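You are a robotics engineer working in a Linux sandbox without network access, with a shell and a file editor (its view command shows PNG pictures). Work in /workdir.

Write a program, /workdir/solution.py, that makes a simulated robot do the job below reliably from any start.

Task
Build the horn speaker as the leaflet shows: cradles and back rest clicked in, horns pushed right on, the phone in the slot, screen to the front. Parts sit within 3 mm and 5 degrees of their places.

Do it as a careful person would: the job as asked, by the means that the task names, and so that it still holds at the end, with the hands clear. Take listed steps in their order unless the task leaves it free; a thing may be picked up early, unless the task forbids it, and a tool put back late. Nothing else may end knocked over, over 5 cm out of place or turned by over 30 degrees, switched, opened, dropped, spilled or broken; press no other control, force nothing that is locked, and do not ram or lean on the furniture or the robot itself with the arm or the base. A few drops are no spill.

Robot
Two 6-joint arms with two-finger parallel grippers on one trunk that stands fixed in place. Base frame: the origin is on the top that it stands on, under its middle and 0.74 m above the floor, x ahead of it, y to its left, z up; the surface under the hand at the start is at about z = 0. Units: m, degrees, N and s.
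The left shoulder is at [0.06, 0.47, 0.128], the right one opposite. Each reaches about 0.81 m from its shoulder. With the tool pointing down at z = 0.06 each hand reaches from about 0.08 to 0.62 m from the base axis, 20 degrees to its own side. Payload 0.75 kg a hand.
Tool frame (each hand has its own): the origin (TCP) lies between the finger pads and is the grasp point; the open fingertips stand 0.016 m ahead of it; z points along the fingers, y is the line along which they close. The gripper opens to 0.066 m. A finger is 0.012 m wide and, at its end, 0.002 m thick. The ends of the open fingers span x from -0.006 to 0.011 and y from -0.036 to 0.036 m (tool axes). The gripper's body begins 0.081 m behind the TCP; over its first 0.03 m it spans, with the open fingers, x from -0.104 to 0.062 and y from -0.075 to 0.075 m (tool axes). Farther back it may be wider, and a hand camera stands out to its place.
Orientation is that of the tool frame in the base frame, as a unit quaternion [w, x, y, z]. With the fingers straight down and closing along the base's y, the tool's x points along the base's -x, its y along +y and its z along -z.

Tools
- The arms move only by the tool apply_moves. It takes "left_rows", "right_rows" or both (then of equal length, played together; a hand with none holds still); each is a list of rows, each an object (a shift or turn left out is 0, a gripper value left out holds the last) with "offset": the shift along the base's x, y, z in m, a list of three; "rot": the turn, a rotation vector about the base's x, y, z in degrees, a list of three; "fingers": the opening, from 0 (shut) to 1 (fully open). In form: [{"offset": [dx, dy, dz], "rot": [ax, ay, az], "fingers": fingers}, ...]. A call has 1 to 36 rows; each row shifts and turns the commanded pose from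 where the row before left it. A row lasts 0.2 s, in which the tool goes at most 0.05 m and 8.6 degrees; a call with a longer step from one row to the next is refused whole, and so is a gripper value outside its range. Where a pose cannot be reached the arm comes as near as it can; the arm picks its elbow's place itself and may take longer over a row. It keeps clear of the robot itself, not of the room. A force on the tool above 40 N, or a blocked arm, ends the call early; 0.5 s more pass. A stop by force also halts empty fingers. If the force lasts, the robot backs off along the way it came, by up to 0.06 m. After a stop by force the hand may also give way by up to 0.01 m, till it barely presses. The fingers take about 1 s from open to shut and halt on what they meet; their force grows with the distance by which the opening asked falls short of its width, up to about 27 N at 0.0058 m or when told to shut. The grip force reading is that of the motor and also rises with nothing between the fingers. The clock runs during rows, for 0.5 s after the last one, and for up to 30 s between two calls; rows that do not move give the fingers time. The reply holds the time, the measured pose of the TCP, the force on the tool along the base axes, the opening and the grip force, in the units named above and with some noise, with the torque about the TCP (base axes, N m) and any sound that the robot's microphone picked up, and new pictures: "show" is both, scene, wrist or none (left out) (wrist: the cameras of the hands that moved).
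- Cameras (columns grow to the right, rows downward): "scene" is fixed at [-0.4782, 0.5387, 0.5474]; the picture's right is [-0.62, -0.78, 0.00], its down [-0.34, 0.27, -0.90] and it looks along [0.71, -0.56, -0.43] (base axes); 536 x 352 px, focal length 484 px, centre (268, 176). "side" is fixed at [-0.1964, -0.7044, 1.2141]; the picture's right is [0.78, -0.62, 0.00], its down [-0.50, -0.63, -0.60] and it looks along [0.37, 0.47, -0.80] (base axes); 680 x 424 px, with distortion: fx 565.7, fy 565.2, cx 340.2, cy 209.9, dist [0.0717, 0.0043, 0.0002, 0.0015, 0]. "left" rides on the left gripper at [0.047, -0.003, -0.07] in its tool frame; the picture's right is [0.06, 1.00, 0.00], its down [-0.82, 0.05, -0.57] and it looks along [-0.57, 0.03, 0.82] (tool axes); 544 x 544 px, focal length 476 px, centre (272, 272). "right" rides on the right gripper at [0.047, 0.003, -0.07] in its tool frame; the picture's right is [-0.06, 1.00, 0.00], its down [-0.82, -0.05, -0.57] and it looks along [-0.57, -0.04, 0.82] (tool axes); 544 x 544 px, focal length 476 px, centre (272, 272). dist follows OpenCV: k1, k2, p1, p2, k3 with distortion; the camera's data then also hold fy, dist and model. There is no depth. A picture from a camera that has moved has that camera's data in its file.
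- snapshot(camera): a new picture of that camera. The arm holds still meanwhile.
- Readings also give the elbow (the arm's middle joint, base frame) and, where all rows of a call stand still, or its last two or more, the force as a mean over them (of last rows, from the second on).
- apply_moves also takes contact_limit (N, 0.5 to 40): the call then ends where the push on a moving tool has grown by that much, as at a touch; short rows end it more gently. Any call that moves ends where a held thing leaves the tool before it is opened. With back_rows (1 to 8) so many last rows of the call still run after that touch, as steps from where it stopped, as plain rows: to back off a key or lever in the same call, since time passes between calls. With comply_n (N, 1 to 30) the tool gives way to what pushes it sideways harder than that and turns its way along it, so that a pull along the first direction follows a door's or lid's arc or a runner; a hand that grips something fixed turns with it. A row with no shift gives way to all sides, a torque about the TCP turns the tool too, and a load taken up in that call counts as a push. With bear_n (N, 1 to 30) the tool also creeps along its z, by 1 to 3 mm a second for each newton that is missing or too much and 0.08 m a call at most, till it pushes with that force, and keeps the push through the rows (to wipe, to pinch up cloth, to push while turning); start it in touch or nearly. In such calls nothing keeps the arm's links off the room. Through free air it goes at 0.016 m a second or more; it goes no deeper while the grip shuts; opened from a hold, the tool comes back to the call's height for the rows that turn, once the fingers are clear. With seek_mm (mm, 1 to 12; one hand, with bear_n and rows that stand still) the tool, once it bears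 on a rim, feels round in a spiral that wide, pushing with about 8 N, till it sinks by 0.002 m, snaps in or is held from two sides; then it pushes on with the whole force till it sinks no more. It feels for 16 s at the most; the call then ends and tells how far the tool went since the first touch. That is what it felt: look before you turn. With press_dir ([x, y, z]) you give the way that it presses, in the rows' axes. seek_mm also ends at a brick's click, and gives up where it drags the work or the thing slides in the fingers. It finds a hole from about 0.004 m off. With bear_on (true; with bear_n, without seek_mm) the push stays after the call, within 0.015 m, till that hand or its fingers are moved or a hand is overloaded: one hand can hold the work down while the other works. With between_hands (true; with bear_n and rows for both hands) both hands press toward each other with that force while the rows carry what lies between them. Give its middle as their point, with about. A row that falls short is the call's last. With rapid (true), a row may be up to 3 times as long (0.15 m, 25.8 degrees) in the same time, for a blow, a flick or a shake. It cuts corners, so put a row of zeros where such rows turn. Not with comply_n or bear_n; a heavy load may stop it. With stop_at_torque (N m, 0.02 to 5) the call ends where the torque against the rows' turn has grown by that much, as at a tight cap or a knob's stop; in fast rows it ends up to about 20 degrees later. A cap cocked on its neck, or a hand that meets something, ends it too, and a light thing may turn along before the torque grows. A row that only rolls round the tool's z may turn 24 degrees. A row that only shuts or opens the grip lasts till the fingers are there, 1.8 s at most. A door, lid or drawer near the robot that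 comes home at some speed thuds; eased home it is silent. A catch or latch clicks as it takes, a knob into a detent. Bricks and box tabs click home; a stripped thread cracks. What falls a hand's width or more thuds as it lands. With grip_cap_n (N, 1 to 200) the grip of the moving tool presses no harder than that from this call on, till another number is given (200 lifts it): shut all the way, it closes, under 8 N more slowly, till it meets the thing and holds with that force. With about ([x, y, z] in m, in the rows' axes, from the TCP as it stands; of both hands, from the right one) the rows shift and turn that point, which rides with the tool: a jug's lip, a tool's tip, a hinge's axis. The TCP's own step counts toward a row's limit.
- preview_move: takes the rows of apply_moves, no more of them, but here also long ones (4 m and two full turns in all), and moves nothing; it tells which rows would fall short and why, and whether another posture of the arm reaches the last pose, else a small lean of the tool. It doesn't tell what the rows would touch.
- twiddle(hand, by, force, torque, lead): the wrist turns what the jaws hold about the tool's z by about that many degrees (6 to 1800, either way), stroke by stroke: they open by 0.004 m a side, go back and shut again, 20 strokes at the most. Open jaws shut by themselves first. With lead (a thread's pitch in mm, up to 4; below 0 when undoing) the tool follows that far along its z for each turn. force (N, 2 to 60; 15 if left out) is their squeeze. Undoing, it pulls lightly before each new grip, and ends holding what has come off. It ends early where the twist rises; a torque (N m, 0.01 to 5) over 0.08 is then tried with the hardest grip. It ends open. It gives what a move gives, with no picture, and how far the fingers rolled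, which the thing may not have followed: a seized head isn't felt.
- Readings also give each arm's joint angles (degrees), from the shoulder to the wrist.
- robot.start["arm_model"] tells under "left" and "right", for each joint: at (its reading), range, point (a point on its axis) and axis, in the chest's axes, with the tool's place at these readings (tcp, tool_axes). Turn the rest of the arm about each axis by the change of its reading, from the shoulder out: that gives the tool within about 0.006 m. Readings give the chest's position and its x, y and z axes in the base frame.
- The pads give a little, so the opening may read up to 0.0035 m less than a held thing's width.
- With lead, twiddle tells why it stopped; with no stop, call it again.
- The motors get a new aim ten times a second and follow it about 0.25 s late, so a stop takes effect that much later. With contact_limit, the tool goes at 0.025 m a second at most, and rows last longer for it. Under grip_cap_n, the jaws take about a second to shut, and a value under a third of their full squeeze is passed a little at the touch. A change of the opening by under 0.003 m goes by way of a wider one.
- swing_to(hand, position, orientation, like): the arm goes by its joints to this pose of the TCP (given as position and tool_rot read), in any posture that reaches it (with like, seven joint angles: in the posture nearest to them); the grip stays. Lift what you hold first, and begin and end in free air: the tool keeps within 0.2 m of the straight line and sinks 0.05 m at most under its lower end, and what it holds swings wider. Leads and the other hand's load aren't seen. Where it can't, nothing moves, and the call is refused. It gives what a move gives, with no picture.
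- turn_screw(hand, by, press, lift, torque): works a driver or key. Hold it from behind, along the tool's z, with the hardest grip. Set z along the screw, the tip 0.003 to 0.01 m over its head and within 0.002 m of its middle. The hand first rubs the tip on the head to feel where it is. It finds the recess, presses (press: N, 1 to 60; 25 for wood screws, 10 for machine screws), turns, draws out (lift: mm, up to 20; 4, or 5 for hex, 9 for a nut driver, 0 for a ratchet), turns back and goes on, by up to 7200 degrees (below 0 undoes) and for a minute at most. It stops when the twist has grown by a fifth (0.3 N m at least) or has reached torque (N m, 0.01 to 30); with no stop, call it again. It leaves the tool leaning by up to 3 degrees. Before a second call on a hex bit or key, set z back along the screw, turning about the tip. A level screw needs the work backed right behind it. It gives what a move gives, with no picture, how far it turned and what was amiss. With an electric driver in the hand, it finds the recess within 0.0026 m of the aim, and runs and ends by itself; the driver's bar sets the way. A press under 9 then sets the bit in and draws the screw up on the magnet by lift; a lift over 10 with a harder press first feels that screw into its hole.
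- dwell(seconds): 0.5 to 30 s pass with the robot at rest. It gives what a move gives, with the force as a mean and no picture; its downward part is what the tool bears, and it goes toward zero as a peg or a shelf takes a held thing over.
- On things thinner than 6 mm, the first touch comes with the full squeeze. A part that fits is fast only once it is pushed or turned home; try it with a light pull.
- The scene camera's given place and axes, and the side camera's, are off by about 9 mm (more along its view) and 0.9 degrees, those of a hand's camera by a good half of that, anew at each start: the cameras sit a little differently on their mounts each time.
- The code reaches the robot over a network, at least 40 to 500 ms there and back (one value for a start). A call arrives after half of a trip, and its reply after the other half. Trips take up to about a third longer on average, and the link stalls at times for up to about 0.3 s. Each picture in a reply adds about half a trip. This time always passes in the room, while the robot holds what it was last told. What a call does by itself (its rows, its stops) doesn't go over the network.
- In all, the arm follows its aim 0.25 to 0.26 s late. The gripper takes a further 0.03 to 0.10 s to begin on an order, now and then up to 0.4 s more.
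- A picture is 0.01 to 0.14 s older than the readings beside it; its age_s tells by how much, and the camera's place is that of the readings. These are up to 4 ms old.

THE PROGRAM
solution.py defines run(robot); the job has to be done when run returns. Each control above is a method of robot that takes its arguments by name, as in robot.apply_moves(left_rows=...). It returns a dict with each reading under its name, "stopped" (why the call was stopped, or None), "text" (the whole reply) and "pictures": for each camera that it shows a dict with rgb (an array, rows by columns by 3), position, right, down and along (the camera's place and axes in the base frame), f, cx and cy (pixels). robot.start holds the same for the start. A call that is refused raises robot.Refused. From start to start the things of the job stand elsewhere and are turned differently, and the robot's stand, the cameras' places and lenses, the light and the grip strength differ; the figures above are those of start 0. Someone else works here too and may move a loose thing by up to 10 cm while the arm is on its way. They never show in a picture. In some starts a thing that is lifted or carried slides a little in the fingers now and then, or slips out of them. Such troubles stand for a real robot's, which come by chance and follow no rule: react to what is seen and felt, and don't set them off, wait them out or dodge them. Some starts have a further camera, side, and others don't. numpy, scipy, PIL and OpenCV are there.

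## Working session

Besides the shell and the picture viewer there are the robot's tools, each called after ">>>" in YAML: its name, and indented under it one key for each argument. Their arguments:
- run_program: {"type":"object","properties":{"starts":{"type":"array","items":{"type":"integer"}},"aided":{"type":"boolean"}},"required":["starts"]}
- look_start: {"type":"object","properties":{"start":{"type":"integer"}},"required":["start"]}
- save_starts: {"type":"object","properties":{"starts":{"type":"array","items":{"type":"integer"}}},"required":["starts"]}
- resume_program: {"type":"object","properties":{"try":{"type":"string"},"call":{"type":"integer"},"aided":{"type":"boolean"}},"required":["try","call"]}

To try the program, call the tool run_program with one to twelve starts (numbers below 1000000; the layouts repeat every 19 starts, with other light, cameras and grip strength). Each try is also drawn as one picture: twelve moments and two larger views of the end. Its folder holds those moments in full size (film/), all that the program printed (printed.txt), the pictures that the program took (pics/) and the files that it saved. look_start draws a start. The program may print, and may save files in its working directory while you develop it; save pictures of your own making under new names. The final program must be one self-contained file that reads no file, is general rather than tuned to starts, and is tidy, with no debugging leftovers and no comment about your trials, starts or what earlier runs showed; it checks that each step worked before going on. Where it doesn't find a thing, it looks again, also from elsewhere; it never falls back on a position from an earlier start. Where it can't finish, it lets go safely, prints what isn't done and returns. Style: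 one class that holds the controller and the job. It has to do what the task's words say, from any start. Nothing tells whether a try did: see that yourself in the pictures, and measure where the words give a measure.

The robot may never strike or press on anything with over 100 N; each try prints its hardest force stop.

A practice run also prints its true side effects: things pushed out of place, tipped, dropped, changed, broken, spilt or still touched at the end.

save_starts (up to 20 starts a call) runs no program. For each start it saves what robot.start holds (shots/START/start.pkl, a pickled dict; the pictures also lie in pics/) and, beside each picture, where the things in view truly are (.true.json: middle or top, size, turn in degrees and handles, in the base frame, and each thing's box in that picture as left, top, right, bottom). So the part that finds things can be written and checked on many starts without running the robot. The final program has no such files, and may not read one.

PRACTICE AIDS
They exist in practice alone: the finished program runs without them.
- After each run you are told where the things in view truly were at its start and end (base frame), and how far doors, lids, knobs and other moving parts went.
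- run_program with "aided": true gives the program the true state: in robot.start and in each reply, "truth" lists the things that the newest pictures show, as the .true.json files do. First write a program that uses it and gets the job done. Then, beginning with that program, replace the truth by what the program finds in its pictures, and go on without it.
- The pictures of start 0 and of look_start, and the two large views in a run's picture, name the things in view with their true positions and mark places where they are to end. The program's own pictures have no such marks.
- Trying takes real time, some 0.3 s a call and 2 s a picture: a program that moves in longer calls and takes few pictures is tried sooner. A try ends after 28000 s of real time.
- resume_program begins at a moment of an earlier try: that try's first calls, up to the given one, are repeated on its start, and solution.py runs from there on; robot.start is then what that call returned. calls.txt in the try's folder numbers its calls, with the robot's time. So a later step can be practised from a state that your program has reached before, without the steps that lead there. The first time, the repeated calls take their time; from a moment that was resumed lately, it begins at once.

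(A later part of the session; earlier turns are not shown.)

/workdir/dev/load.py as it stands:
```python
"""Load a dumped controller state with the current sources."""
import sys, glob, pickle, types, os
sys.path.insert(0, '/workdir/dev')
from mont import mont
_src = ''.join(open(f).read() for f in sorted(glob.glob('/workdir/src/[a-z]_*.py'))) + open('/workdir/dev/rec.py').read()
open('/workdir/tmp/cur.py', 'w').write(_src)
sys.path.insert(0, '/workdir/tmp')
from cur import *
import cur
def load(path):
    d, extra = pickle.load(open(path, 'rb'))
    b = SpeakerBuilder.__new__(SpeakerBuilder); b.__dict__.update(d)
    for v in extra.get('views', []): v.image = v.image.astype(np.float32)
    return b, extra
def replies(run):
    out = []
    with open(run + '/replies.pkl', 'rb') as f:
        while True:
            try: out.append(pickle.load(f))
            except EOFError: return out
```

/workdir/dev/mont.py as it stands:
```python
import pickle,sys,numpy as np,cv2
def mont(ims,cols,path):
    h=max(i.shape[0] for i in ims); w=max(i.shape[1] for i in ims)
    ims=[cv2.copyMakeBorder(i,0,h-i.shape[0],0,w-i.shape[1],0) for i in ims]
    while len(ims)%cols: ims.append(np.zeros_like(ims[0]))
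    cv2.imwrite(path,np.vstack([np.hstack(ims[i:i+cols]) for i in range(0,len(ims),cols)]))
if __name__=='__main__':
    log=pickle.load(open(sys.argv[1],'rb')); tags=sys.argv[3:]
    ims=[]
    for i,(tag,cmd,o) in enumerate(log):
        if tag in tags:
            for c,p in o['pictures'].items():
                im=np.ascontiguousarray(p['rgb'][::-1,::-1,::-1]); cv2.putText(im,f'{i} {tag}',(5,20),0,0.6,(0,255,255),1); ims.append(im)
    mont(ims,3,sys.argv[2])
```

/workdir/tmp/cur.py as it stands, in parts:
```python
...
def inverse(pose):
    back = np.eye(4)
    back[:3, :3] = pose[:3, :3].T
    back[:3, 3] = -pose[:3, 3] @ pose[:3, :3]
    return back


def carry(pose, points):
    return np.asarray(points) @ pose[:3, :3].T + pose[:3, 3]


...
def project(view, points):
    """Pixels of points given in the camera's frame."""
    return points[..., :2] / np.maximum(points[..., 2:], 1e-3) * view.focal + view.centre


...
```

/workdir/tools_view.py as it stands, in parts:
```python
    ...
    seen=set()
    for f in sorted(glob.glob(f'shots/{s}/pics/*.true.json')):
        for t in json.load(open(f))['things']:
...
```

View /workdir/tmp/v.png

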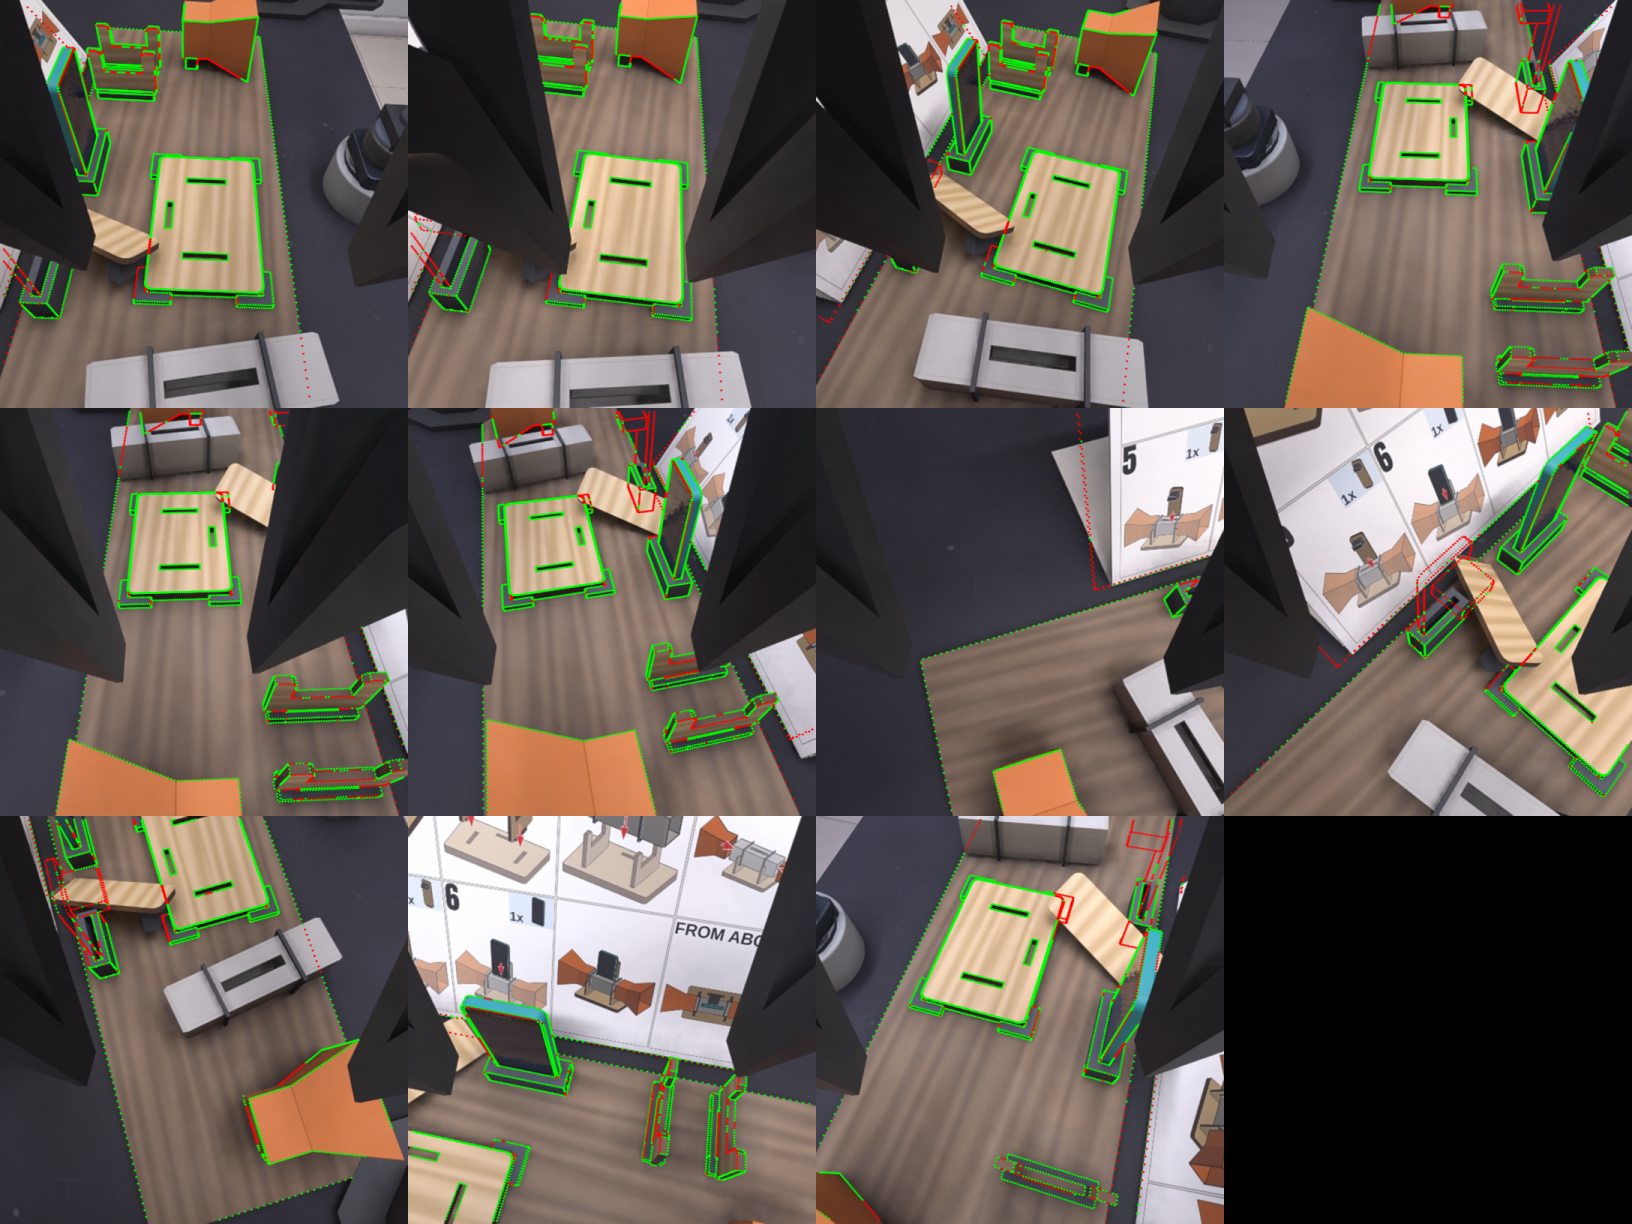

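>>> run_program:
  starts: [0,2,12,13,15,16,17,18,8]
  aided: true

```text
start 0: the program ran to its end; ended at 75 s after 26 calls; force stops 0; side effects: none; picture: runs/008_start0/film.png
truly, at the start (base frame, m): grey sound duct middle [0.413, 0.357, 0.026], turned 117.0 degrees; orange horn middle [0.171, 0.33, 0.053], turned -90.0 degrees; orange horn middle [0.171, -0.22, 0.053], turned -90.0 degrees; teal phone middle [0.303, -0.01, 0.071], turned -90.0 degrees; notched cradle middle [0.283, -0.135, 0.04], turned -90.0 degrees; notched cradle middle [0.283, -0.19, 0.04], turned -90.0 degrees; padded back rest middle [0.293, 0.125, 0.073], turned -90.0 degrees; speaker leaflet middle [0.475, -0.033, 0.133], turned -85.0 degrees; speaker parts board middle [0.215, 0.055, 0.022], turned -90.0 degrees; slotted speaker base middle [0.18, 0.055, 0.015], turned -90.0 degrees
truly, at the end (base frame, m): grey sound duct middle [0.413, 0.357, 0.026], turned 117.0 degrees; orange horn middle [0.171, 0.33, 0.053], turned -90.0 degrees; orange horn middle [0.171, -0.22, 0.053], turned -90.0 degrees; teal phone middle [0.303, -0.01, 0.071], turned -90.0 degrees; notched cradle middle [0.283, -0.135, 0.04], turned -90.0 degrees; notched cradle middle [0.283, -0.19, 0.04], turned -90.0 degrees; padded back rest middle [0.293, 0.125, 0.073], turned -90.0 degrees; speaker leaflet middle [0.475, -0.033, 0.133], turned -85.0 degrees; speaker parts board middle [0.215, 0.055, 0.022], turned -90.0 degrees; slotted speaker base middle [0.18, 0.055, 0.015], turned -90.0 degrees
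  learn left share 0.90 innov [ 0.03 -1.36 -1.07 -3.7   4.29 -1.66] doubt [10.  10.  10.   1.5  1.5  1.5] cpu 7
  learn left share 0.90 innov [0.62 0.42 0.14 0.01 0.02 0.11] doubt [1.17 0.99 1.06 0.33 0.34 0.31] cpu 8
  learn left share 0.86 innov [ 0.45 -0.56  0.61  0.06  0.09 -0.1 ] doubt [1.35 1.17 1.24 0.36 0.35 0.29] cpu 8
  learn right share 0.86 innov [-0.03  1.36 -2.51  0.32 -0.37  3.16] doubt [10.  10.  10.   1.5  1.5  1.5] cpu 8
  learn right share 0.90 innov [ 0.65 -0.37 -0.2   0.02  0.06 -0.02] doubt [1.11 0.99 1.08 0.33 0.34 0.31] cpu 8
  learn right share 0.85 innov [-0.28  0.27  0.02 -0.09 -0.01  0.04] doubt [1.3  1.17 1.18 0.36 0.35 0.29] cpu 8
left mount [-2.76 -2.69 18.28 -0.17  0.18  0.03]
right mount [-0.09 -1.9   5.58 -0.15  0.06  0.3 ]
footing [182.78  53.     0.     0.     0.    -0.84]
  learn left share 0.98 innov [ 0.31 -0.28  1.36 -0.2   0.06 -0.27] doubt [3.46 3.3  1.95 0.75 0.83 0.39] cpu 9
  learn left share 0.82 innov [ 1.02  0.38 -0.14  0.03  0.22  0.05] doubt [1.73 1.42 1.79 0.43 0.42 0.3 ] cpu 9
  learn left share 0.87 innov [-0.56 -0.25  0.21  0.04  0.   -0.08] doubt [1.78 1.78 1.36 0.46 0.58 0.53] cpu 10
  learn right share 0.79 innov [ 4.66 -2.38 -1.58  0.13 -0.23 -0.1 ] doubt [3.97 3.39 3.12 0.91 0.84 0.4 ] cpu 10
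  learn right share 0.86 innov [ 0.82  0.41 -0.29 -0.19  0.01 -0.04] doubt [1.88 2.   1.   0.49 0.37 0.33] cpu 10

start 2: the program ran to its end; ended at 65 s after 26 calls; force stops 0; side effects: none; picture: runs/008_start2/film.png
truly, at the start (base frame, m): grey sound duct middle [0.375, 0.335, 0.028], turned -178.0 degrees; orange horn middle [0.17, 0.33, 0.053], turned -90.0 degrees; orange horn middle [0.171, -0.22, 0.053], turned -90.0 degrees; teal phone middle [0.303, -0.01, 0.071], turned -90.0 degrees; notched cradle middle [0.283, -0.135, 0.04], turned -90.0 degrees; notched cradle middle [0.283, -0.19, 0.04], turned -90.0 degrees; padded back rest middle [0.289, 0.071, 0.02], turned 92.0 degrees; speaker leaflet middle [0.462, 0.024, 0.133], turned -93.0 degrees; speaker parts board middle [0.215, 0.055, 0.022], turned -90.0 degrees; slotted speaker base middle [0.18, 0.055, 0.015], turned -90.0 degrees
truly, at the end (base frame, m): grey sound duct middle [0.375, 0.335, 0.028], turned -178.0 degrees; orange horn middle [0.17, 0.33, 0.053], turned -90.0 degrees; orange horn middle [0.171, -0.22, 0.053], turned -90.0 degrees; teal phone middle [0.303, -0.01, 0.071], turned -90.0 degrees; notched cradle middle [0.283, -0.135, 0.04], turned -90.0 degrees; notched cradle middle [0.283, -0.19, 0.04], turned -90.0 degrees; padded back rest middle [0.289, 0.071, 0.02], turned 92.0 degrees; speaker parts board middle [0.215, 0.055, 0.022], turned -90.0 degrees; speaker leaflet middle [0.462, 0.024, 0.133], turned -93.0 degrees; slotted speaker base middle [0.18, 0.055, 0.015], turned -90.0 degrees
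  learn left share 0.85 innov [-0.01  0.49 -1.66 -1.96  3.01 -1.19] doubt [10.  10.  10.   1.5  1.5  1.5] cpu 8
  learn left share 0.87 innov [ 0.52 -0.05 -0.07  0.    0.   -0.03] doubt [1.23 0.99 1.09 0.33 0.35 0.31] cpu 8
  learn left share 0.83 innov [ 0.21 -0.16  0.1   0.01  0.07 -0.1 ] doubt [1.38 1.2  1.26 0.37 0.36 0.29] cpu 8
  learn right share 0.77 innov [ 0.01 -0.49  2.25 -0.05  0.04 -4.38] doubt [10.  10.  10.   1.5  1.5  1.5] cpu 8
  learn right share 0.78 innov [ 0.02  0.09 -0.18  0.01  0.02  0.08] doubt [1.13 1.01 1.04 0.33 0.34 0.31] cpu 8
  learn right share 0.77 innov [ 1.1  -0.35 -0.29 -0.08  0.04 -0.07] doubt [1.34 1.21 1.24 0.36 0.36 0.29] cpu 8
left mount [-9.82 -2.41  7.58 -0.01  0.08 -0.01]
right mount [-2.39 -1.05  3.4  -0.15  0.2   0.4 ]
footing [182.29  54.32   0.     0.     0.    -0.23]
  learn left share 0.90 innov [-1.06  0.35  1.59 -0.28 -0.35 -0.11] doubt [3.63 3.25 1.93 0.76 0.81 0.38] cpu 9
  learn left share 0.76 innov [ 1.39  0.12  0.28  0.09  0.25 -0.01] doubt [1.67 1.41 1.67 0.42 0.42 0.28] cpu 9
  learn left share 0.77 innov [-0.12 -1.03  0.75  0.23  0.06  0.01] doubt [1.77 1.81 1.32 0.46 0.58 0.56] cpu 10
  learn right share 0.76 innov [-0.73 -0.03  0.66  0.22 -0.04 -0.05] doubt [3.9  3.16 3.2  0.89 0.81 0.38] cpu 10
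  learn right share 0.76 innov [-0.98  1.1  -0.34 -0.1   0.03  0.02] doubt [1.93 1.99 1.   0.5  0.38 0.33] cpu 11

start 12: the program ran to its end; ended at 67 s after 26 calls; force stops 0; side effects: none; picture: runs/008_start12/film.png
truly, at the start (base frame, m): grey sound duct middle [0.293, 0.3, 0.035], turned -90.0 degrees; orange horn middle [0.171, 0.33, 0.053], turned -90.0 degrees; orange horn middle [0.171, -0.22, 0.053], turned -90.0 degrees; teal phone middle [0.303, -0.01, 0.071], turned -90.0 degrees; notched cradle middle [0.283, -0.135, 0.04], turned -90.0 degrees; notched cradle middle [0.283, -0.19, 0.04], turned -90.0 degrees; padded back rest middle [0.309, 0.088, 0.072], turned 94.0 degrees; speaker leaflet middle [0.484, 0.034, 0.133], turned -81.0 degrees; speaker parts board middle [0.215, 0.055, 0.022], turned -90.0 degrees; slotted speaker base middle [0.18, 0.055, 0.015], turned -90.0 degrees
truly, at the end (base frame, m): grey sound duct middle [0.293, 0.3, 0.035], turned -90.0 degrees; orange horn middle [0.171, 0.33, 0.053], turned -90.0 degrees; orange horn middle [0.171, -0.22, 0.053], turned -90.0 degrees; teal phone middle [0.303, -0.01, 0.071], turned -90.0 degrees; notched cradle middle [0.283, -0.135, 0.04], turned -90.0 degrees; notched cradle middle [0.283, -0.19, 0.04], turned -90.0 degrees; padded back rest middle [0.309, 0.088, 0.072], turned 94.0 degrees; speaker parts board middle [0.215, 0.055, 0.022], turned -90.0 degrees; slotted speaker base middle [0.18, 0.055, 0.015], turned -90.0 degrees; speaker leaflet middle [0.484, 0.034, 0.133], turned -81.0 degrees
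  learn left share 0.85 innov [ 0.01 -6.35  0.1   1.25 -2.03 -2.46] doubt [10.  10.  10.   1.5  1.5  1.5] cpu 8
  learn left share 0.85 innov [ 0.16 -0.05 -0.02 -0.   -0.09 -0.08] doubt [1.21 1.01 1.06 0.34 0.35 0.31] cpu 8
  learn left share 0.85 innov [-0.09 -0.24 -0.22 -0.   -0.03  0.17] doubt [1.42 1.22 1.28 0.37 0.36 0.29] cpu 8
  learn right share 0.79 innov [-0.01  6.35  0.52 -1.89 -6.06  2.65] doubt [10.  10.  10.   1.5  1.5  1.5] cpu 8
  learn right share 0.82 innov [ 0.1   0.01  0.42  0.1  -0.    0.04] doubt [1.16 1.03 1.04 0.34 0.35 0.31] cpu 8
  learn right share 0.76 innov [ 0.61 -0.01  0.31  0.05 -0.05 -0.09] doubt [1.32 1.23 1.22 0.36 0.36 0.29] cpu 8
left mount [ 0.21  1.79  0.77 -0.11  0.07 -0.06]
right mount [ 3.98  0.27 -2.76 -0.06  0.22  0.35]
footing [176.86  51.84   0.     0.     0.     0.26]
  learn left share 0.92 innov [-0.92  1.03  0.36  0.14  0.26  0.07] doubt [3.56 3.33 1.98 0.79 0.79 0.41] cpu 9
  learn left share 0.75 innov [ 0.76  0.78 -0.03 -0.21 -0.08 -0.01] doubt [1.76 1.52 1.66 0.43 0.42 0.28] cpu 9
  learn left share 0.78 innov [-0.02 -0.74  0.51  0.15  0.    0.04] doubt [1.56 1.7  1.2  0.46 0.5  0.5 ] cpu 9
  learn right share 0.79 innov [ 1.07 -1.42 -0.4   0.24 -0.08 -0.33] doubt [3.83 3.39 3.01 0.87 0.83 0.43] cpu 10
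  learn right share 0.80 innov [-0.23  0.04 -0.4  -0.1  -0.02  0.04] doubt [1.85 1.83 1.03 0.48 0.39 0.27] cpu 10

start 13: the program ran to its end; ended at 74 s after 26 calls; force stops 0; side effects: none; picture: runs/008_start13/film.png
truly, at the start (base frame, m): grey sound duct middle [0.283, 0.315, 0.035], turned -72.0 degrees; orange horn middle [0.171, 0.33, 0.053], turned -90.0 degrees; orange horn middle [0.171, -0.22, 0.053], turned -90.0 degrees; teal phone middle [0.303, -0.01, 0.071], turned -90.0 degrees; notched cradle middle [0.283, -0.135, 0.04], turned -90.0 degrees; notched cradle middle [0.283, -0.19, 0.04], turned -90.0 degrees; padded back rest middle [0.276, 0.017, 0.019], turned -4.0 degrees; speaker leaflet middle [0.459, -0.04, 0.133], turned -86.0 degrees; speaker parts board middle [0.215, 0.055, 0.022], turned -90.0 degrees; slotted speaker base middle [0.18, 0.055, 0.015], turned -90.0 degrees
truly, at the end (base frame, m): grey sound duct middle [0.283, 0.315, 0.035], turned -72.0 degrees; orange horn middle [0.171, 0.33, 0.053], turned -90.0 degrees; orange horn middle [0.171, -0.22, 0.053], turned -90.0 degrees; teal phone middle [0.303, -0.01, 0.071], turned -90.0 degrees; notched cradle middle [0.283, -0.135, 0.04], turned -90.0 degrees; notched cradle middle [0.283, -0.19, 0.04], turned -90.0 degrees; padded back rest middle [0.276, 0.017, 0.019], turned -4.0 degrees; speaker leaflet middle [0.459, -0.04, 0.133], turned -86.0 degrees; speaker parts board middle [0.215, 0.055, 0.022], turned -90.0 degrees; slotted speaker base middle [0.18, 0.055, 0.015], turned -90.0 degrees
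  learn left share 0.83 innov [-0.    0.39 -0.78 -3.1   5.99  1.07] doubt [10.  10.  10.   1.5  1.5  1.5] cpu 8
  learn left share 0.90 innov [0.83 0.4  0.08 0.1  0.03 0.11] doubt [1.27 1.01 1.14 0.34 0.35 0.31] cpu 8
  learn left share 0.82 innov [ 0.53 -0.09  0.29  0.03  0.1  -0.1 ] doubt [1.41 1.21 1.24 0.36 0.36 0.29] cpu 8
  learn right share 0.77 innov [ 0.   -0.39 -0.68  0.93  0.03  2.44] doubt [10.  10.  10.   1.5  1.5  1.5] cpu 8
  learn right share 0.83 innov [ 0.32 -0.09 -0.08  0.07  0.01 -0.03] doubt [1.16 1.01 1.05 0.33 0.35 0.31] cpu 9
  learn right share 0.76 innov [ 0.05 -0.11  0.29  0.04  0.05  0.11] doubt [1.37 1.21 1.26 0.36 0.35 0.29] cpu 9
left mount [-8.77 -2.02 -5.02  0.29 -0.1  -0.56]
right mount [ 2.89  4.38 -3.43 -0.11  0.17  0.01]
footing [182.12  51.76   0.     0.     0.    -0.59]
  learn left share 0.93 innov [-0.18 -1.06  1.34 -0.21 -0.41 -0.12] doubt [3.43 3.18 1.87 0.73 0.78 0.35] cpu 9
  learn left share 0.69 innov [0.53 0.38 0.77 0.06 0.12 0.07] doubt [1.7  1.49 1.73 0.44 0.43 0.31] cpu 9
  learn left share 0.78 innov [-0.71 -0.48  0.38  0.25  0.23  0.19] doubt [1.66 1.73 1.4  0.48 0.62 0.54] cpu 10
  learn right share 0.76 innov [ 4.03 -2.87  0.21  0.25 -0.05  0.01] doubt [3.95 3.39 3.12 0.9  0.84 0.36] cpu 10
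  learn right share 0.78 innov [ 0.68  0.15 -0.31 -0.17  0.05  0.06] doubt [2.   2.07 1.08 0.51 0.39 0.33] cpu 11

start 15: the program ran to its end; ended at 66 s after 26 calls; force stops 0; side effects: none; picture: runs/008_start15/film.png
truly, at the start (base frame, m): grey sound duct middle [0.235, 0.166, 0.035], turned 14.0 degrees; orange horn middle [0.17, 0.28, 0.053], turned -90.0 degrees; orange horn middle [0.171, -0.27, 0.053], turned -90.0 degrees; teal phone middle [0.303, -0.06, 0.071], turned -90.0 degrees; notched cradle middle [0.283, -0.185, 0.04], turned -90.0 degrees; notched cradle middle [0.283, -0.24, 0.04], turned -90.0 degrees; padded back rest middle [0.304, 0.069, 0.033], turned -172.0 degrees; speaker leaflet middle [0.476, -0.017, 0.133], turned -93.0 degrees; speaker parts board middle [0.215, 0.005, 0.022], turned -90.0 degrees; slotted speaker base middle [0.18, 0.005, 0.015], turned -90.0 degrees
truly, at the end (base frame, m): grey sound duct middle [0.235, 0.166, 0.035], turned 14.0 degrees; orange horn middle [0.17, 0.28, 0.053], turned -90.0 degrees; orange horn middle [0.171, -0.27, 0.053], turned -90.0 degrees; teal phone middle [0.303, -0.06, 0.071], turned -90.0 degrees; notched cradle middle [0.283, -0.185, 0.04], turned -90.0 degrees; notched cradle middle [0.283, -0.24, 0.04], turned -90.0 degrees; padded back rest middle [0.304, 0.069, 0.033], turned -172.0 degrees; speaker parts board middle [0.215, 0.005, 0.022], turned -90.0 degrees; slotted speaker base middle [0.18, 0.005, 0.015], turned -90.0 degrees; speaker leaflet middle [0.476, -0.017, 0.133], turned -93.0 degrees
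  learn left share 0.81 innov [-0.03  0.96  0.08 -1.88  1.75  0.69] doubt [10.  10.  10.   1.5  1.5  1.5] cpu 7
  learn left share 0.84 innov [-0.22  0.02  0.29 -0.04 -0.04  0.03] doubt [1.26 1.02 1.18 0.34 0.35 0.32] cpu 7
  learn left share 0.73 innov [ 0.32  0.03  0.14  0.08 -0.1   0.1 ] doubt [1.4  1.21 1.32 0.37 0.36 0.3 ] cpu 7
  learn right share 0.75 innov [ 0.03 -0.96  0.96 -1.14  0.87  0.93] doubt [10.  10.  10.   1.5  1.5  1.5] cpu 7
  learn right share 0.88 innov [ 0.21 -0.31  0.19  0.07  0.11  0.01] doubt [1.34 1.07 1.12 0.35 0.38 0.31] cpu 7
  learn right share 0.73 innov [-0.14 -0.13 -0.33 -0.04 -0.07  0.01] doubt [1.47 1.23 1.25 0.37 0.38 0.29] cpu 7
left mount [-3.97 -5.76  3.02 -0.4  -0.06  0.38]
right mount [ 1.3  -1.99  1.02  0.01  0.12  0.29]
footing [179.37   6.94   0.     0.     0.    -0.97]
  learn left share 0.99 innov [ 0.58 -1.21  0.27  0.29 -0.37 -0.01] doubt [3.15 3.17 1.93 0.74 0.78 0.39] cpu 8
  learn left share 0.67 innov [ 0.97 -0.52 -0.75  0.27  0.21 -0.14] doubt [2.17 1.77 2.54 0.49 0.44 0.31] cpu 8
  learn left share 0.70 innov [-0.52 -0.81  0.49  0.19 -0.16 -0.12] doubt [1.58 1.89 1.26 0.47 0.54 0.56] cpu 8
  learn right share 0.80 innov [ 4.34 -1.13 -0.3  -0.39  0.3   0.11] doubt [3.49 2.99 2.31 0.83 0.81 0.33] cpu 9
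  learn right share 0.77 innov [ 0.83 -0.45 -0.25  0.01  0.08 -0.11] doubt [1.69 1.72 0.99 0.45 0.4  0.34] cpu 9

start 16: the program ran to its end; ended at 66 s after 26 calls; force stops 0; side effects: none; picture: runs/008_start16/film.png
truly, at the start (base frame, m): grey sound duct middle [0.321, 0.359, 0.035], turned -43.0 degrees; orange horn middle [0.171, 0.33, 0.053], turned -90.0 degrees; orange horn middle [0.171, -0.22, 0.053], turned -90.0 degrees; teal phone middle [0.303, -0.01, 0.071], turned -90.0 degrees; notched cradle middle [0.283, -0.135, 0.04], turned -90.0 degrees; notched cradle middle [0.283, -0.19, 0.04], turned -90.0 degrees; padded back rest middle [0.312, 0.117, 0.034], turned 93.0 degrees; speaker leaflet middle [0.481, 0.042, 0.133], turned -96.0 degrees; speaker parts board middle [0.215, 0.055, 0.022], turned -90.0 degrees; slotted speaker base middle [0.18, 0.055, 0.015], turned -90.0 degrees
truly, at the end (base frame, m): grey sound duct middle [0.321, 0.359, 0.035], turned -43.0 degrees; orange horn middle [0.171, 0.33, 0.053], turned -90.0 degrees; orange horn middle [0.171, -0.22, 0.053], turned -90.0 degrees; teal phone middle [0.303, -0.01, 0.071], turned -90.0 degrees; notched cradle middle [0.283, -0.135, 0.04], turned -90.0 degrees; notched cradle middle [0.283, -0.19, 0.04], turned -90.0 degrees; padded back rest middle [0.312, 0.117, 0.034], turned 93.0 degrees; speaker parts board middle [0.215, 0.055, 0.022], turned -90.0 degrees; slotted speaker base middle [0.18, 0.055, 0.015], turned -90.0 degrees; speaker leaflet middle [0.481, 0.042, 0.133], turned -96.0 degrees
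  learn left share 0.82 innov [-0.03 -4.3   2.35  0.96 -1.2   2.83] doubt [10.  10.  10.   1.5  1.5  1.5] cpu 8
  learn left share 0.81 innov [-0.1  -0.24  0.53  0.07 -0.06 -0.12] doubt [1.29 1.05 1.12 0.34 0.35 0.32] cpu 9
  learn left share 0.81 innov [ 0.33 -0.    0.34  0.11 -0.02  0.11] doubt [1.43 1.22 1.28 0.37 0.36 0.3 ] cpu 9
  learn right share 0.78 innov [ 0.03  4.3  -2.79  0.06 -1.85  3.18] doubt [10.  10.  10.   1.5  1.5  1.5] cpu 9
  learn right share 0.85 innov [ 0.22 -0.04  0.13 -0.09 -0.09  0.01] doubt [1.18 1.01 1.09 0.34 0.36 0.31] cpu 9
  learn right share 0.78 innov [ 0.19  0.33  0.22 -0.06 -0.02  0.01] doubt [1.36 1.19 1.24 0.36 0.36 0.29] cpu 9
left mount [ 7.67  1.55 -6.12  0.12  0.07 -0.28]
right mount [ 6.74 -2.94 -0.82 -0.03  0.2   0.24]
footing [180.68  51.91   0.     0.     0.     0.31]
  learn left share 0.81 innov [-1.04 -0.84 -0.1   0.39 -0.34  0.  ] doubt [3.58 3.3  1.93 0.76 0.78 0.38] cpu 9
  learn left share 0.71 innov [-0.32 -0.69  0.57  0.06 -0.03  0.04] doubt [1.77 1.48 1.79 0.44 0.42 0.29] cpu 10
  learn left share 0.77 innov [-0.52 -0.79  0.5   0.14 -0.06  0.18] doubt [1.6  1.74 1.25 0.47 0.52 0.51] cpu 10
  learn right share 0.77 innov [ 3.6  -2.03  0.15  0.22  0.42  0.04] doubt [3.94 3.36 3.   0.89 0.84 0.4 ] cpu 11
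  learn right share 0.75 innov [ 0.15  0.69 -0.5  -0.21 -0.05  0.1 ] doubt [1.9  1.96 1.04 0.49 0.38 0.32] cpu 11

start 17: the program ran to its end; ended at 80 s after 26 calls; force stops 0; side effects: none; picture: runs/008_start17/film.png
truly, at the start (base frame, m): grey sound duct middle [0.341, 0.266, 0.033], turned -88.0 degrees; orange horn middle [0.171, 0.23, 0.053], turned -90.0 degrees; orange horn middle [0.171, -0.32, 0.053], turned -90.0 degrees; teal phone middle [0.303, -0.11, 0.071], turned -90.0 degrees; notched cradle middle [0.283, -0.235, 0.04], turned -90.0 degrees; notched cradle middle [0.283, -0.29, 0.04], turned -90.0 degrees; padded back rest middle [0.293, 0.025, 0.073], turned -90.0 degrees; speaker leaflet middle [0.464, -0.112, 0.133], turned -89.0 degrees; speaker parts board middle [0.215, -0.045, 0.022], turned -90.0 degrees; slotted speaker base middle [0.18, -0.045, 0.015], turned -90.0 degrees
truly, at the end (base frame, m): grey sound duct middle [0.341, 0.266, 0.033], turned -88.0 degrees; orange horn middle [0.171, 0.23, 0.053], turned -90.0 degrees; orange horn middle [0.171, -0.32, 0.053], turned -90.0 degrees; teal phone middle [0.303, -0.11, 0.071], turned -90.0 degrees; notched cradle middle [0.283, -0.235, 0.04], turned -90.0 degrees; notched cradle middle [0.283, -0.29, 0.04], turned -90.0 degrees; padded back rest middle [0.293, 0.025, 0.073], turned -90.0 degrees; speaker leaflet middle [0.464, -0.112, 0.133], turned -89.0 degrees; speaker parts board middle [0.215, -0.045, 0.022], turned -90.0 degrees; slotted speaker base middle [0.18, -0.045, 0.015], turned -90.0 degrees
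  learn left share 0.86 innov [-0.   -0.54  0.56 -0.19  0.57  3.31] doubt [10.  10.  10.   1.5  1.5  1.5] cpu 8
  learn left share 0.89 innov [ 0.16 -0.05 -0.11 -0.06 -0.02 -0.07] doubt [1.1  0.98 1.05 0.33 0.34 0.31] cpu 8
  learn left share 0.85 innov [ 0.83  0.22 -0.23 -0.01 -0.13  0.06] doubt [1.33 1.2  1.25 0.36 0.35 0.29] cpu 8
  learn right share 0.90 innov [ 0.    0.54 -0.18  0.67  1.    0.42] doubt [10.  10.  10.   1.5  1.5  1.5] cpu 8
  learn right share 0.91 innov [ 0.17  0.15  0.29 -0.04 -0.02  0.08] doubt [1.3  1.05 1.13 0.34 0.36 0.32] cpu 9
  learn right share 0.87 innov [-0.08  0.2   0.38 -0.06 -0.03 -0.08] doubt [1.44 1.22 1.25 0.36 0.36 0.3 ] cpu 9
left mount [-8.28  1.22  9.21  0.3  -0.04  0.05]
right mount [ 6.57  4.08 -4.4   0.09 -0.01  0.16]
footing [180.13 -44.28   0.     0.     0.    -0.22]
  learn left share 0.90 innov [-1.39 -0.81  0.64  0.05 -0.46  0.04] doubt [2.79 2.95 2.02 0.76 0.76 0.43] cpu 9
  learn left share 0.85 innov [-0.7   0.22 -0.67 -0.    0.07  0.09] doubt [2.78 1.87 2.64 0.49 0.44 0.3 ] cpu 9
  learn left share 0.86 innov [-0.21 -0.26  0.06 -0.05 -0.14 -0.04] doubt [1.44 1.84 1.16 0.47 0.47 0.51] cpu 10
  learn right share 0.80 innov [ 1.14 -1.73  0.28 -0.07 -0.08 -0.06] doubt [2.99 2.87 1.53 0.75 0.78 0.3 ] cpu 11
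  learn right share 0.88 innov [ 0.13 -0.02 -0.38  0.01  0.12 -0.09] doubt [1.37 1.78 1.04 0.43 0.47 0.36] cpu 11

start 18: the program ran to its end; ended at 64 s after 26 calls; force stops 0; side effects: none; picture: runs/008_start18/film.png
truly, at the start (base frame, m): grey sound duct middle [0.242, 0.208, 0.035], turned -16.0 degrees; orange horn middle [0.171, 0.33, 0.053], turned -90.0 degrees; orange horn middle [0.171, -0.22, 0.053], turned -90.0 degrees; teal phone middle [0.303, -0.01, 0.071], turned -90.0 degrees; notched cradle middle [0.283, -0.135, 0.04], turned -90.0 degrees; notched cradle middle [0.283, -0.19, 0.04], turned -90.0 degrees; padded back rest middle [0.284, 0.077, 0.02], turned 57.0 degrees; speaker leaflet middle [0.462, -0.004, 0.133], turned -93.0 degrees; speaker parts board middle [0.215, 0.055, 0.022], turned -90.0 degrees; slotted speaker base middle [0.18, 0.055, 0.015], turned -90.0 degrees
truly, at the end (base frame, m): grey sound duct middle [0.242, 0.208, 0.035], turned -16.0 degrees; orange horn middle [0.171, 0.33, 0.053], turned -90.0 degrees; orange horn middle [0.171, -0.22, 0.053], turned -90.0 degrees; teal phone middle [0.303, -0.01, 0.071], turned -90.0 degrees; notched cradle middle [0.283, -0.135, 0.04], turned -90.0 degrees; notched cradle middle [0.283, -0.19, 0.04], turned -90.0 degrees; padded back rest middle [0.284, 0.077, 0.02], turned 57.0 degrees; speaker leaflet middle [0.462, -0.004, 0.133], turned -93.0 degrees; speaker parts board middle [0.215, 0.055, 0.022], turned -90.0 degrees; slotted speaker base middle [0.18, 0.055, 0.015], turned -90.0 degrees
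  learn left share 0.83 innov [ 0.03 -3.59 -0.88  0.23 -2.41 -3.01] doubt [10.  10.  10.   1.5  1.5  1.5] cpu 8
  learn left share 0.81 innov [-0.01 -0.02 -0.1  -0.08 -0.04  0.01] doubt [1.26 1.01 1.1  0.34 0.35 0.31] cpu 8
  learn left share 0.82 innov [ 0.34 -0.03  0.28 -0.07 -0.12 -0.1 ] doubt [1.41 1.2  1.25 0.36 0.36 0.29] cpu 8
  learn right share 0.76 innov [-0.03  3.59 -1.4  -0.57  0.15  3.71] doubt [10.  10.  10.   1.5  1.5  1.5] cpu 8
  learn right share 0.84 innov [ 0.53 -0.28 -0.13  0.   -0.01 -0.07] doubt [1.21 1.02 1.06 0.34 0.36 0.31] cpu 8
  learn right share 0.74 innov [ 0.22  0.19 -0.08 -0.09  0.01  0.07] doubt [1.37 1.22 1.24 0.36 0.36 0.29] cpu 9
left mount [ 2.89  2.55 -5.93  0.28  0.01 -0.42]
right mount [-4.97 -4.45  3.9   0.31  0.04 -0.2 ]
footing [178.25  57.56   0.     0.     0.    -0.36]
  learn left share 0.87 innov [-1.38  1.42 -0.25  0.15 -0.21  0.07] doubt [3.64 3.44 2.04 0.8  0.81 0.41] cpu 9
  learn left share 0.73 innov [ 0.93  0.37  0.12 -0.08  0.08  0.07] doubt [1.75 1.54 1.68 0.44 0.43 0.3 ] cpu 9
  learn left share 0.75 innov [ 0.06 -1.    0.32  0.21 -0.15  0.05] doubt [1.59 1.7  1.22 0.47 0.52 0.51] cpu 10
  learn right share 0.76 innov [ 4.85 -1.51 -0.17  0.06 -0.05 -0.02] doubt [4.02 3.33 3.15 0.92 0.85 0.38] cpu 10
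  learn right share 0.73 innov [ 0.79  0.66  0.1  -0.22  0.01  0.  ] doubt [1.85 1.93 1.   0.48 0.37 0.32] cpu 11

start 8: the program ran to its end; ended at 68 s after 26 calls; force stops 0; side effects: none; picture: runs/008_start8/film.png
truly, at the start (base frame, m): grey sound duct middle [0.261, 0.24, 0.035], turned -90.0 degrees; orange horn middle [0.17, 0.23, 0.053], turned -90.0 degrees; orange horn middle [0.171, -0.32, 0.053], turned -90.0 degrees; teal phone middle [0.303, -0.11, 0.071], turned -90.0 degrees; notched cradle middle [0.283, -0.235, 0.04], turned -90.0 degrees; notched cradle middle [0.283, -0.29, 0.04], turned -90.0 degrees; padded back rest middle [0.293, 0.025, 0.073], turned -90.0 degrees; speaker parts board middle [0.215, -0.045, 0.022], turned -90.0 degrees; speaker leaflet middle [0.48, -0.022, 0.133], turned -95.0 degrees; slotted speaker base middle [0.18, -0.045, 0.015], turned -90.0 degrees
truly, at the end (base frame, m): grey sound duct middle [0.261, 0.24, 0.035], turned -90.0 degrees; orange horn middle [0.17, 0.23, 0.053], turned -90.0 degrees; orange horn middle [0.171, -0.32, 0.053], turned -90.0 degrees; teal phone middle [0.303, -0.11, 0.071], turned -90.0 degrees; notched cradle middle [0.283, -0.235, 0.04], turned -90.0 degrees; notched cradle middle [0.283, -0.29, 0.04], turned -90.0 degrees; padded back rest middle [0.293, 0.025, 0.073], turned -90.0 degrees; speaker parts board middle [0.215, -0.045, 0.022], turned -90.0 degrees; slotted speaker base middle [0.18, -0.045, 0.015], turned -90.0 degrees; speaker leaflet middle [0.48, -0.022, 0.133], turned -95.0 degrees
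  learn left share 0.87 innov [-0.   -3.72  0.76 -0.27 -3.2   0.3 ] doubt [10.  10.  10.   1.5  1.5  1.5] cpu 8
  learn left share 0.89 innov [-0.47 -0.13  0.31  0.02 -0.26 -0.1 ] doubt [1.14 0.99 1.12 0.33 0.34 0.31] cpu 8
  learn left share 0.84 innov [ 0.85  0.1   0.02 -0.02  0.02  0.16] doubt [1.37 1.21 1.25 0.37 0.36 0.29] cpu 8
  learn right share 0.90 innov [ 0.    3.72 -0.07 -0.95  0.19 -3.51] doubt [10.  10.  10.   1.5  1.5  1.5] cpu 8
  learn right share 0.90 innov [-0.17  0.06  0.6  -0.06  0.02 -0.06] doubt [1.24 1.08 1.09 0.35 0.35 0.32] cpu 8
  learn right share 0.87 innov [ 0.88 -0.45 -0.49  0.07 -0.01  0.05] doubt [1.41 1.26 1.27 0.37 0.36 0.3 ] cpu 8
left mount [ 2.28  3.77 -3.4   0.09  0.08 -0.55]
right mount [-4.09 -0.96  3.59  0.08  0.05  0.13]
footing [180.05 -39.67   0.     0.     0.    -0.46]
  learn left share 0.94 innov [-0.1  -0.04 -0.54  0.42 -0.28  0.02] doubt [2.94 3.12 2.23 0.78 0.77 0.47] cpu 9
  learn left share 0.83 innov [ 0.16 -0.36 -1.64  0.11  0.25  0.02] doubt [2.76 1.92 2.73 0.51 0.44 0.31] cpu 9
  learn left share 0.86 innov [ 0.04 -0.    0.38 -0.09 -0.15  0.1 ] doubt [1.35 1.76 1.18 0.48 0.45 0.5 ] cpu 10
  learn right share 0.78 innov [ 0.14 -0.3   0.66 -0.14 -0.18 -0.03] doubt [2.84 2.64 1.41 0.73 0.74 0.32] cpu 10
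  learn right share 0.86 innov [ 0.05  0.29 -0.17 -0.14  0.02  0.06] doubt [1.32 1.74 0.99 0.42 0.46 0.33] cpu 11
```

```bash
cd /workdir
cat > tmp/v.py <<'EOF'
import sys; sys.path.insert(0,'/workdir/dev')
from load import *
ims=[]
for r in ['007_start1','008_start2','008_start12','008_start13','008_start15','008_start16','008_start18']:
    b,e=load('runs/'+r+'/state.pkl')
    for i in (7,3):
        v=e['views'][i]
        p=project(v,carry(inverse(v.pose),np.array([105,30,20.])))
        h=170 if i==7 else 110
        im=cv2.getRectSubPix(v.image,(2*h,2*h),tuple(p))
        im=cv2.resize(np.clip(im[::-1,::-1,::-1],0,255).astype(np.uint8),(400,400),interpolation=cv2.INTER_CUBIC)
        cv2.putText(im,r,(5,20),0,.6,(0,255,255)); ims.append(im)
mont(ims,4,'tmp/v.png')
EOF
python3 tmp/v.py
```

```text
(no output)
```

View /workdir/tmp/v.png

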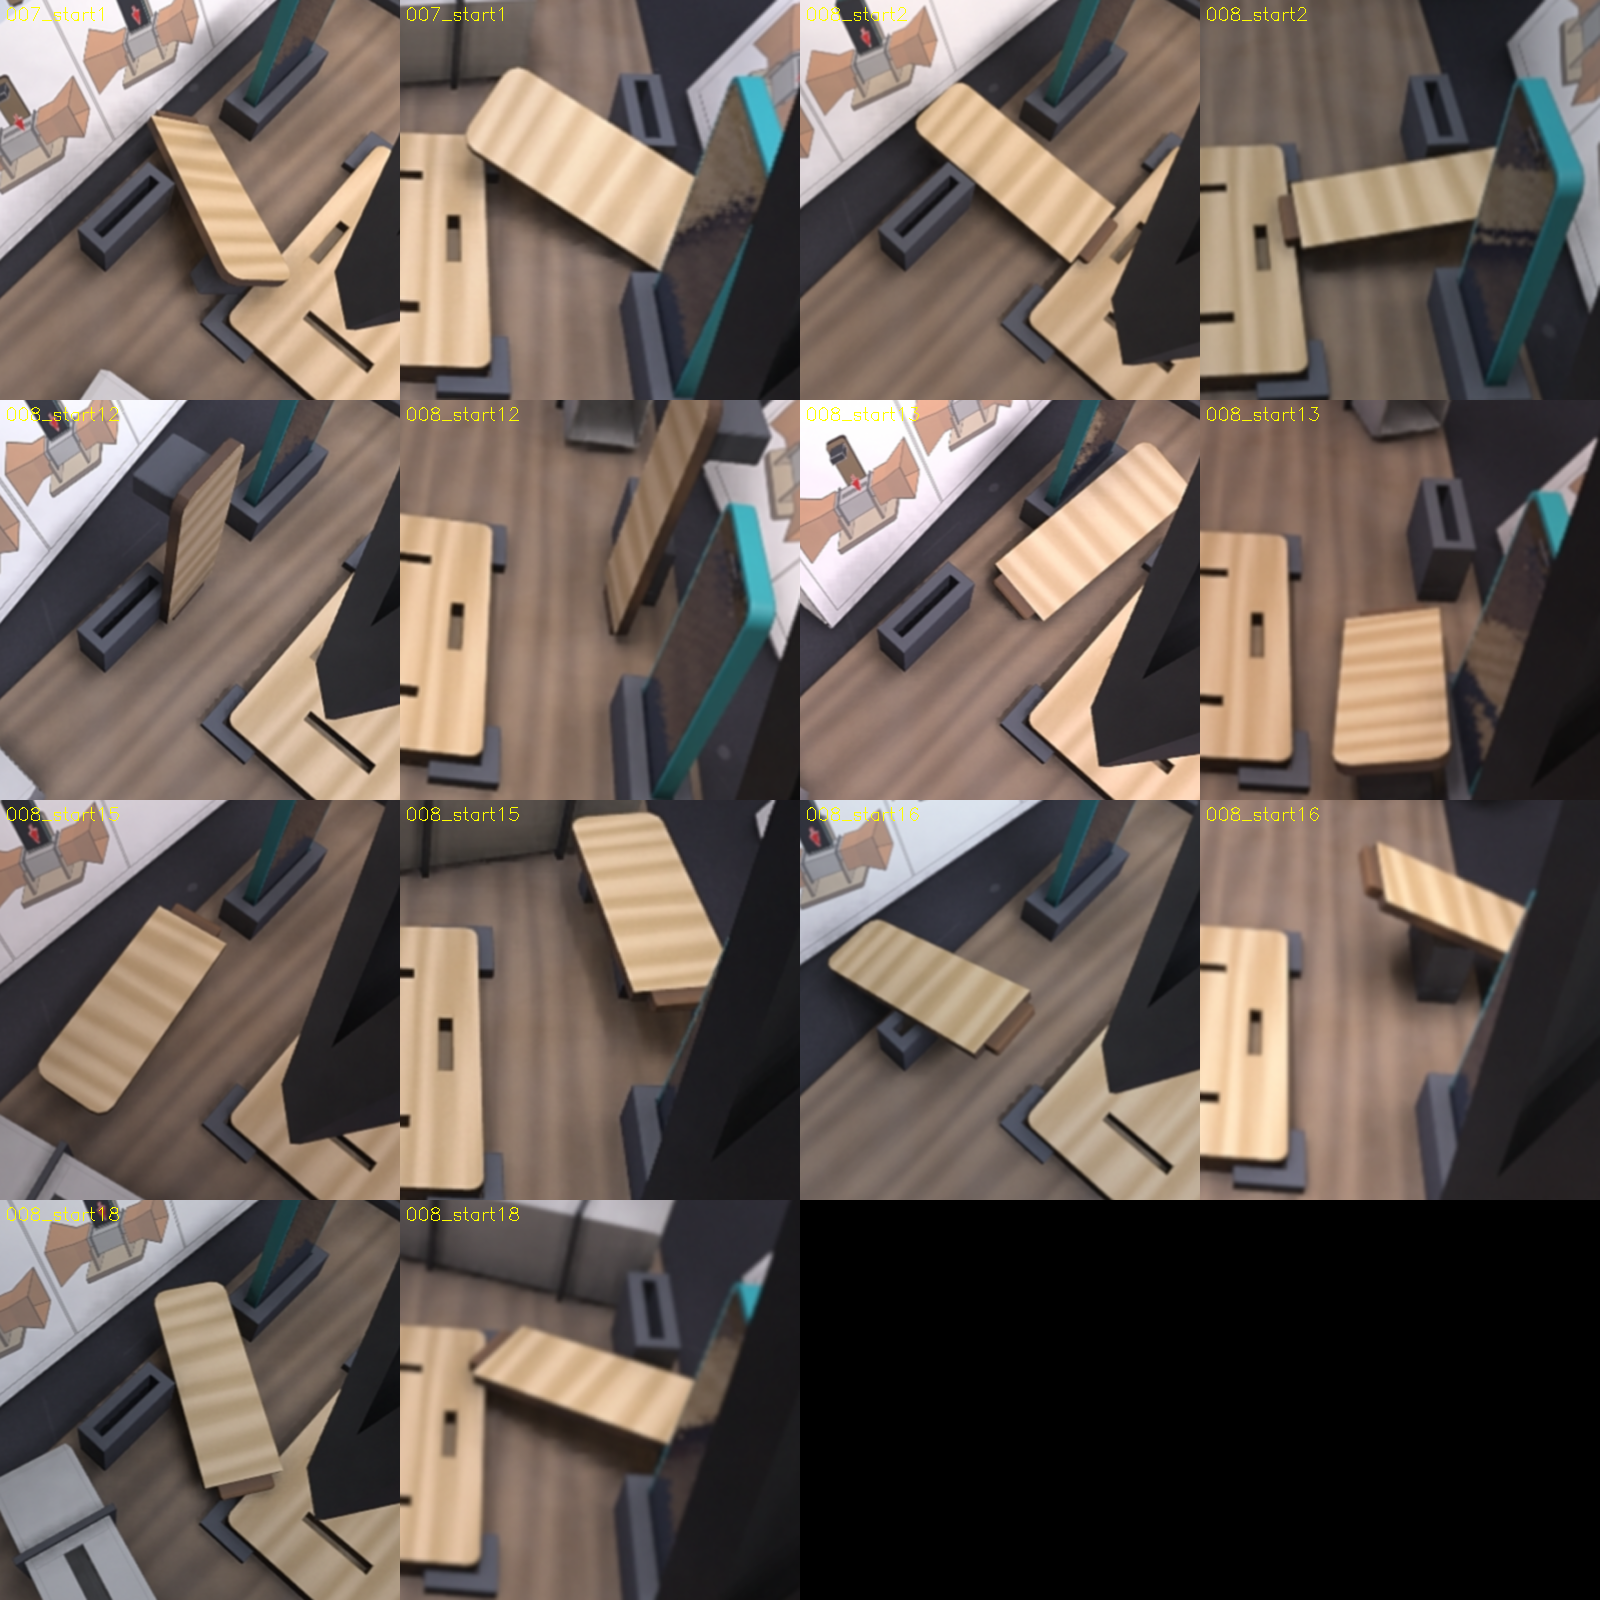

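```bash
cd /workdir && head -8 runs/008_start0/calls.txt | cut -c1-200; python3 - <<'EOF'
import sys; sys.path.insert(0,'/workdir/dev')
from load import *
R=replies('runs/008_start0')
print(R[3][2]['text'][:1500])
print([ (t['name'],t.get('tilt')) for t in R[0][2]['truth']])
import json,glob
for s in range(19):
    T={}
    for f in glob.glob(f'shots/{s}/pics/*.true.json'):
        for t in json.load(open(f))['things']: T[t['name']]=t
    d=T['grey sound duct']; print(s,d['centre'],d['yaw'],d['tilt'],end=' | ')
EOF
```

```text
1 4.3 s apply_moves
2 8.0 s apply_moves
3 12.3 s apply_moves
4 13.3 s apply_moves
5 15.6 s apply_moves
6 16.7 s apply_moves
7 19.0 s apply_moves
8 20.1 s apply_moves
time_s: 12.3
left_position: [0.1921, 0.1921, 0.2263]
left_tool_rot: [-0.006, 0.707, 0.708, 0.0]
left_wrist_force: [-0.8, 0.8, -0.6]
left_mean force: [-0.77, 1.85, -1.27]
left_wrist_torque: [0.05, 0.02, 0.02]
left_opening: 0.0301
left_gripper_force: 0.1
left_joint angles: [64.4, -9.3, 0.0, 100.8, 0.3, 89.2, -25.6]
left_elbow: [0.0635, 0.4606, 0.4342]
right_position: [0.2292, -0.3609, 0.2537]
right_tool_rot: [0.002, -0.384, 0.923, 0.005]
right_wrist_force: [1.5, 0.6, 1.3]
right_mean force: [1.08, 0.17, 1.26]
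right_wrist_torque: [0.0, 0.01, -0.07]
right_opening: 0.0659
right_gripper_force: 0.1
right_joint angles: [32.4, -29.8, 0.0, 113.1, 0.5, 96.5, -12.8]
right_elbow: [-0.0192, -0.521, 0.4171]
left joints allow a turn about the tool's z of: [140.0, -200.0]
chest position: [0.0, 0.0, 0.1281]
chest axes: [[1.0, 0.0, 0.0], [0.0, 1.0, 0.0], [0.0, 0.0, 1.0]]
[('grey sound duct', 0), ('orange horn', 90), ('orange horn', 90), ('teal phone', 90), ('notched cradle', 0), ('notched cradle', 0), ('padded back rest', 2), ('speaker leaflet', 0), ('speaker parts board', 0), ('slotted speaker base', 0)]
0 [0.413, 0.357, 0.026] 117.0 0 | 1 [0.176, 0.205, 0.035] 9.0 0 | 2 [0.375, 0.335, 0.028] -178.0 3 | 3 [0.289, 0.252, 0.035] -106.0 0 | 4 [0.152, 0.124, 0.035] 176.0 0 | 5 [0.293, 0.2, 0.035] -90.0 0 | 6 [0.249, 0.222, 0.035] -17.0 0 | 7 [0.157, 0.219, 0.035] 23.0 0 | 8 [0.261, 0.24, 0.035] -90.0 0 | 9 [0.285, 0.236, 0.035] 72.0 0 | 10 [0.297, 0.223, 0.035] 100.0 0 | 11 [0.367, 0.221, 0.031] -11.0 7 | 12 [0.293, 0.3, 0.035] -90.0 0 | 13 [0.283, 0.315, 0.035] -72.0 0 | 14 [0.351, 0.354, 0.031] 140.0 7 | 15 [0.235, 0.166, 0.035] 14.0 0 | 16 [0.321, 0.359, 0.035] -43.0 0 | 17 [0.341, 0.266, 0.033] -88.0 16 | 18 [0.242, 0.208, 0.035] -16.0 0 | 
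```

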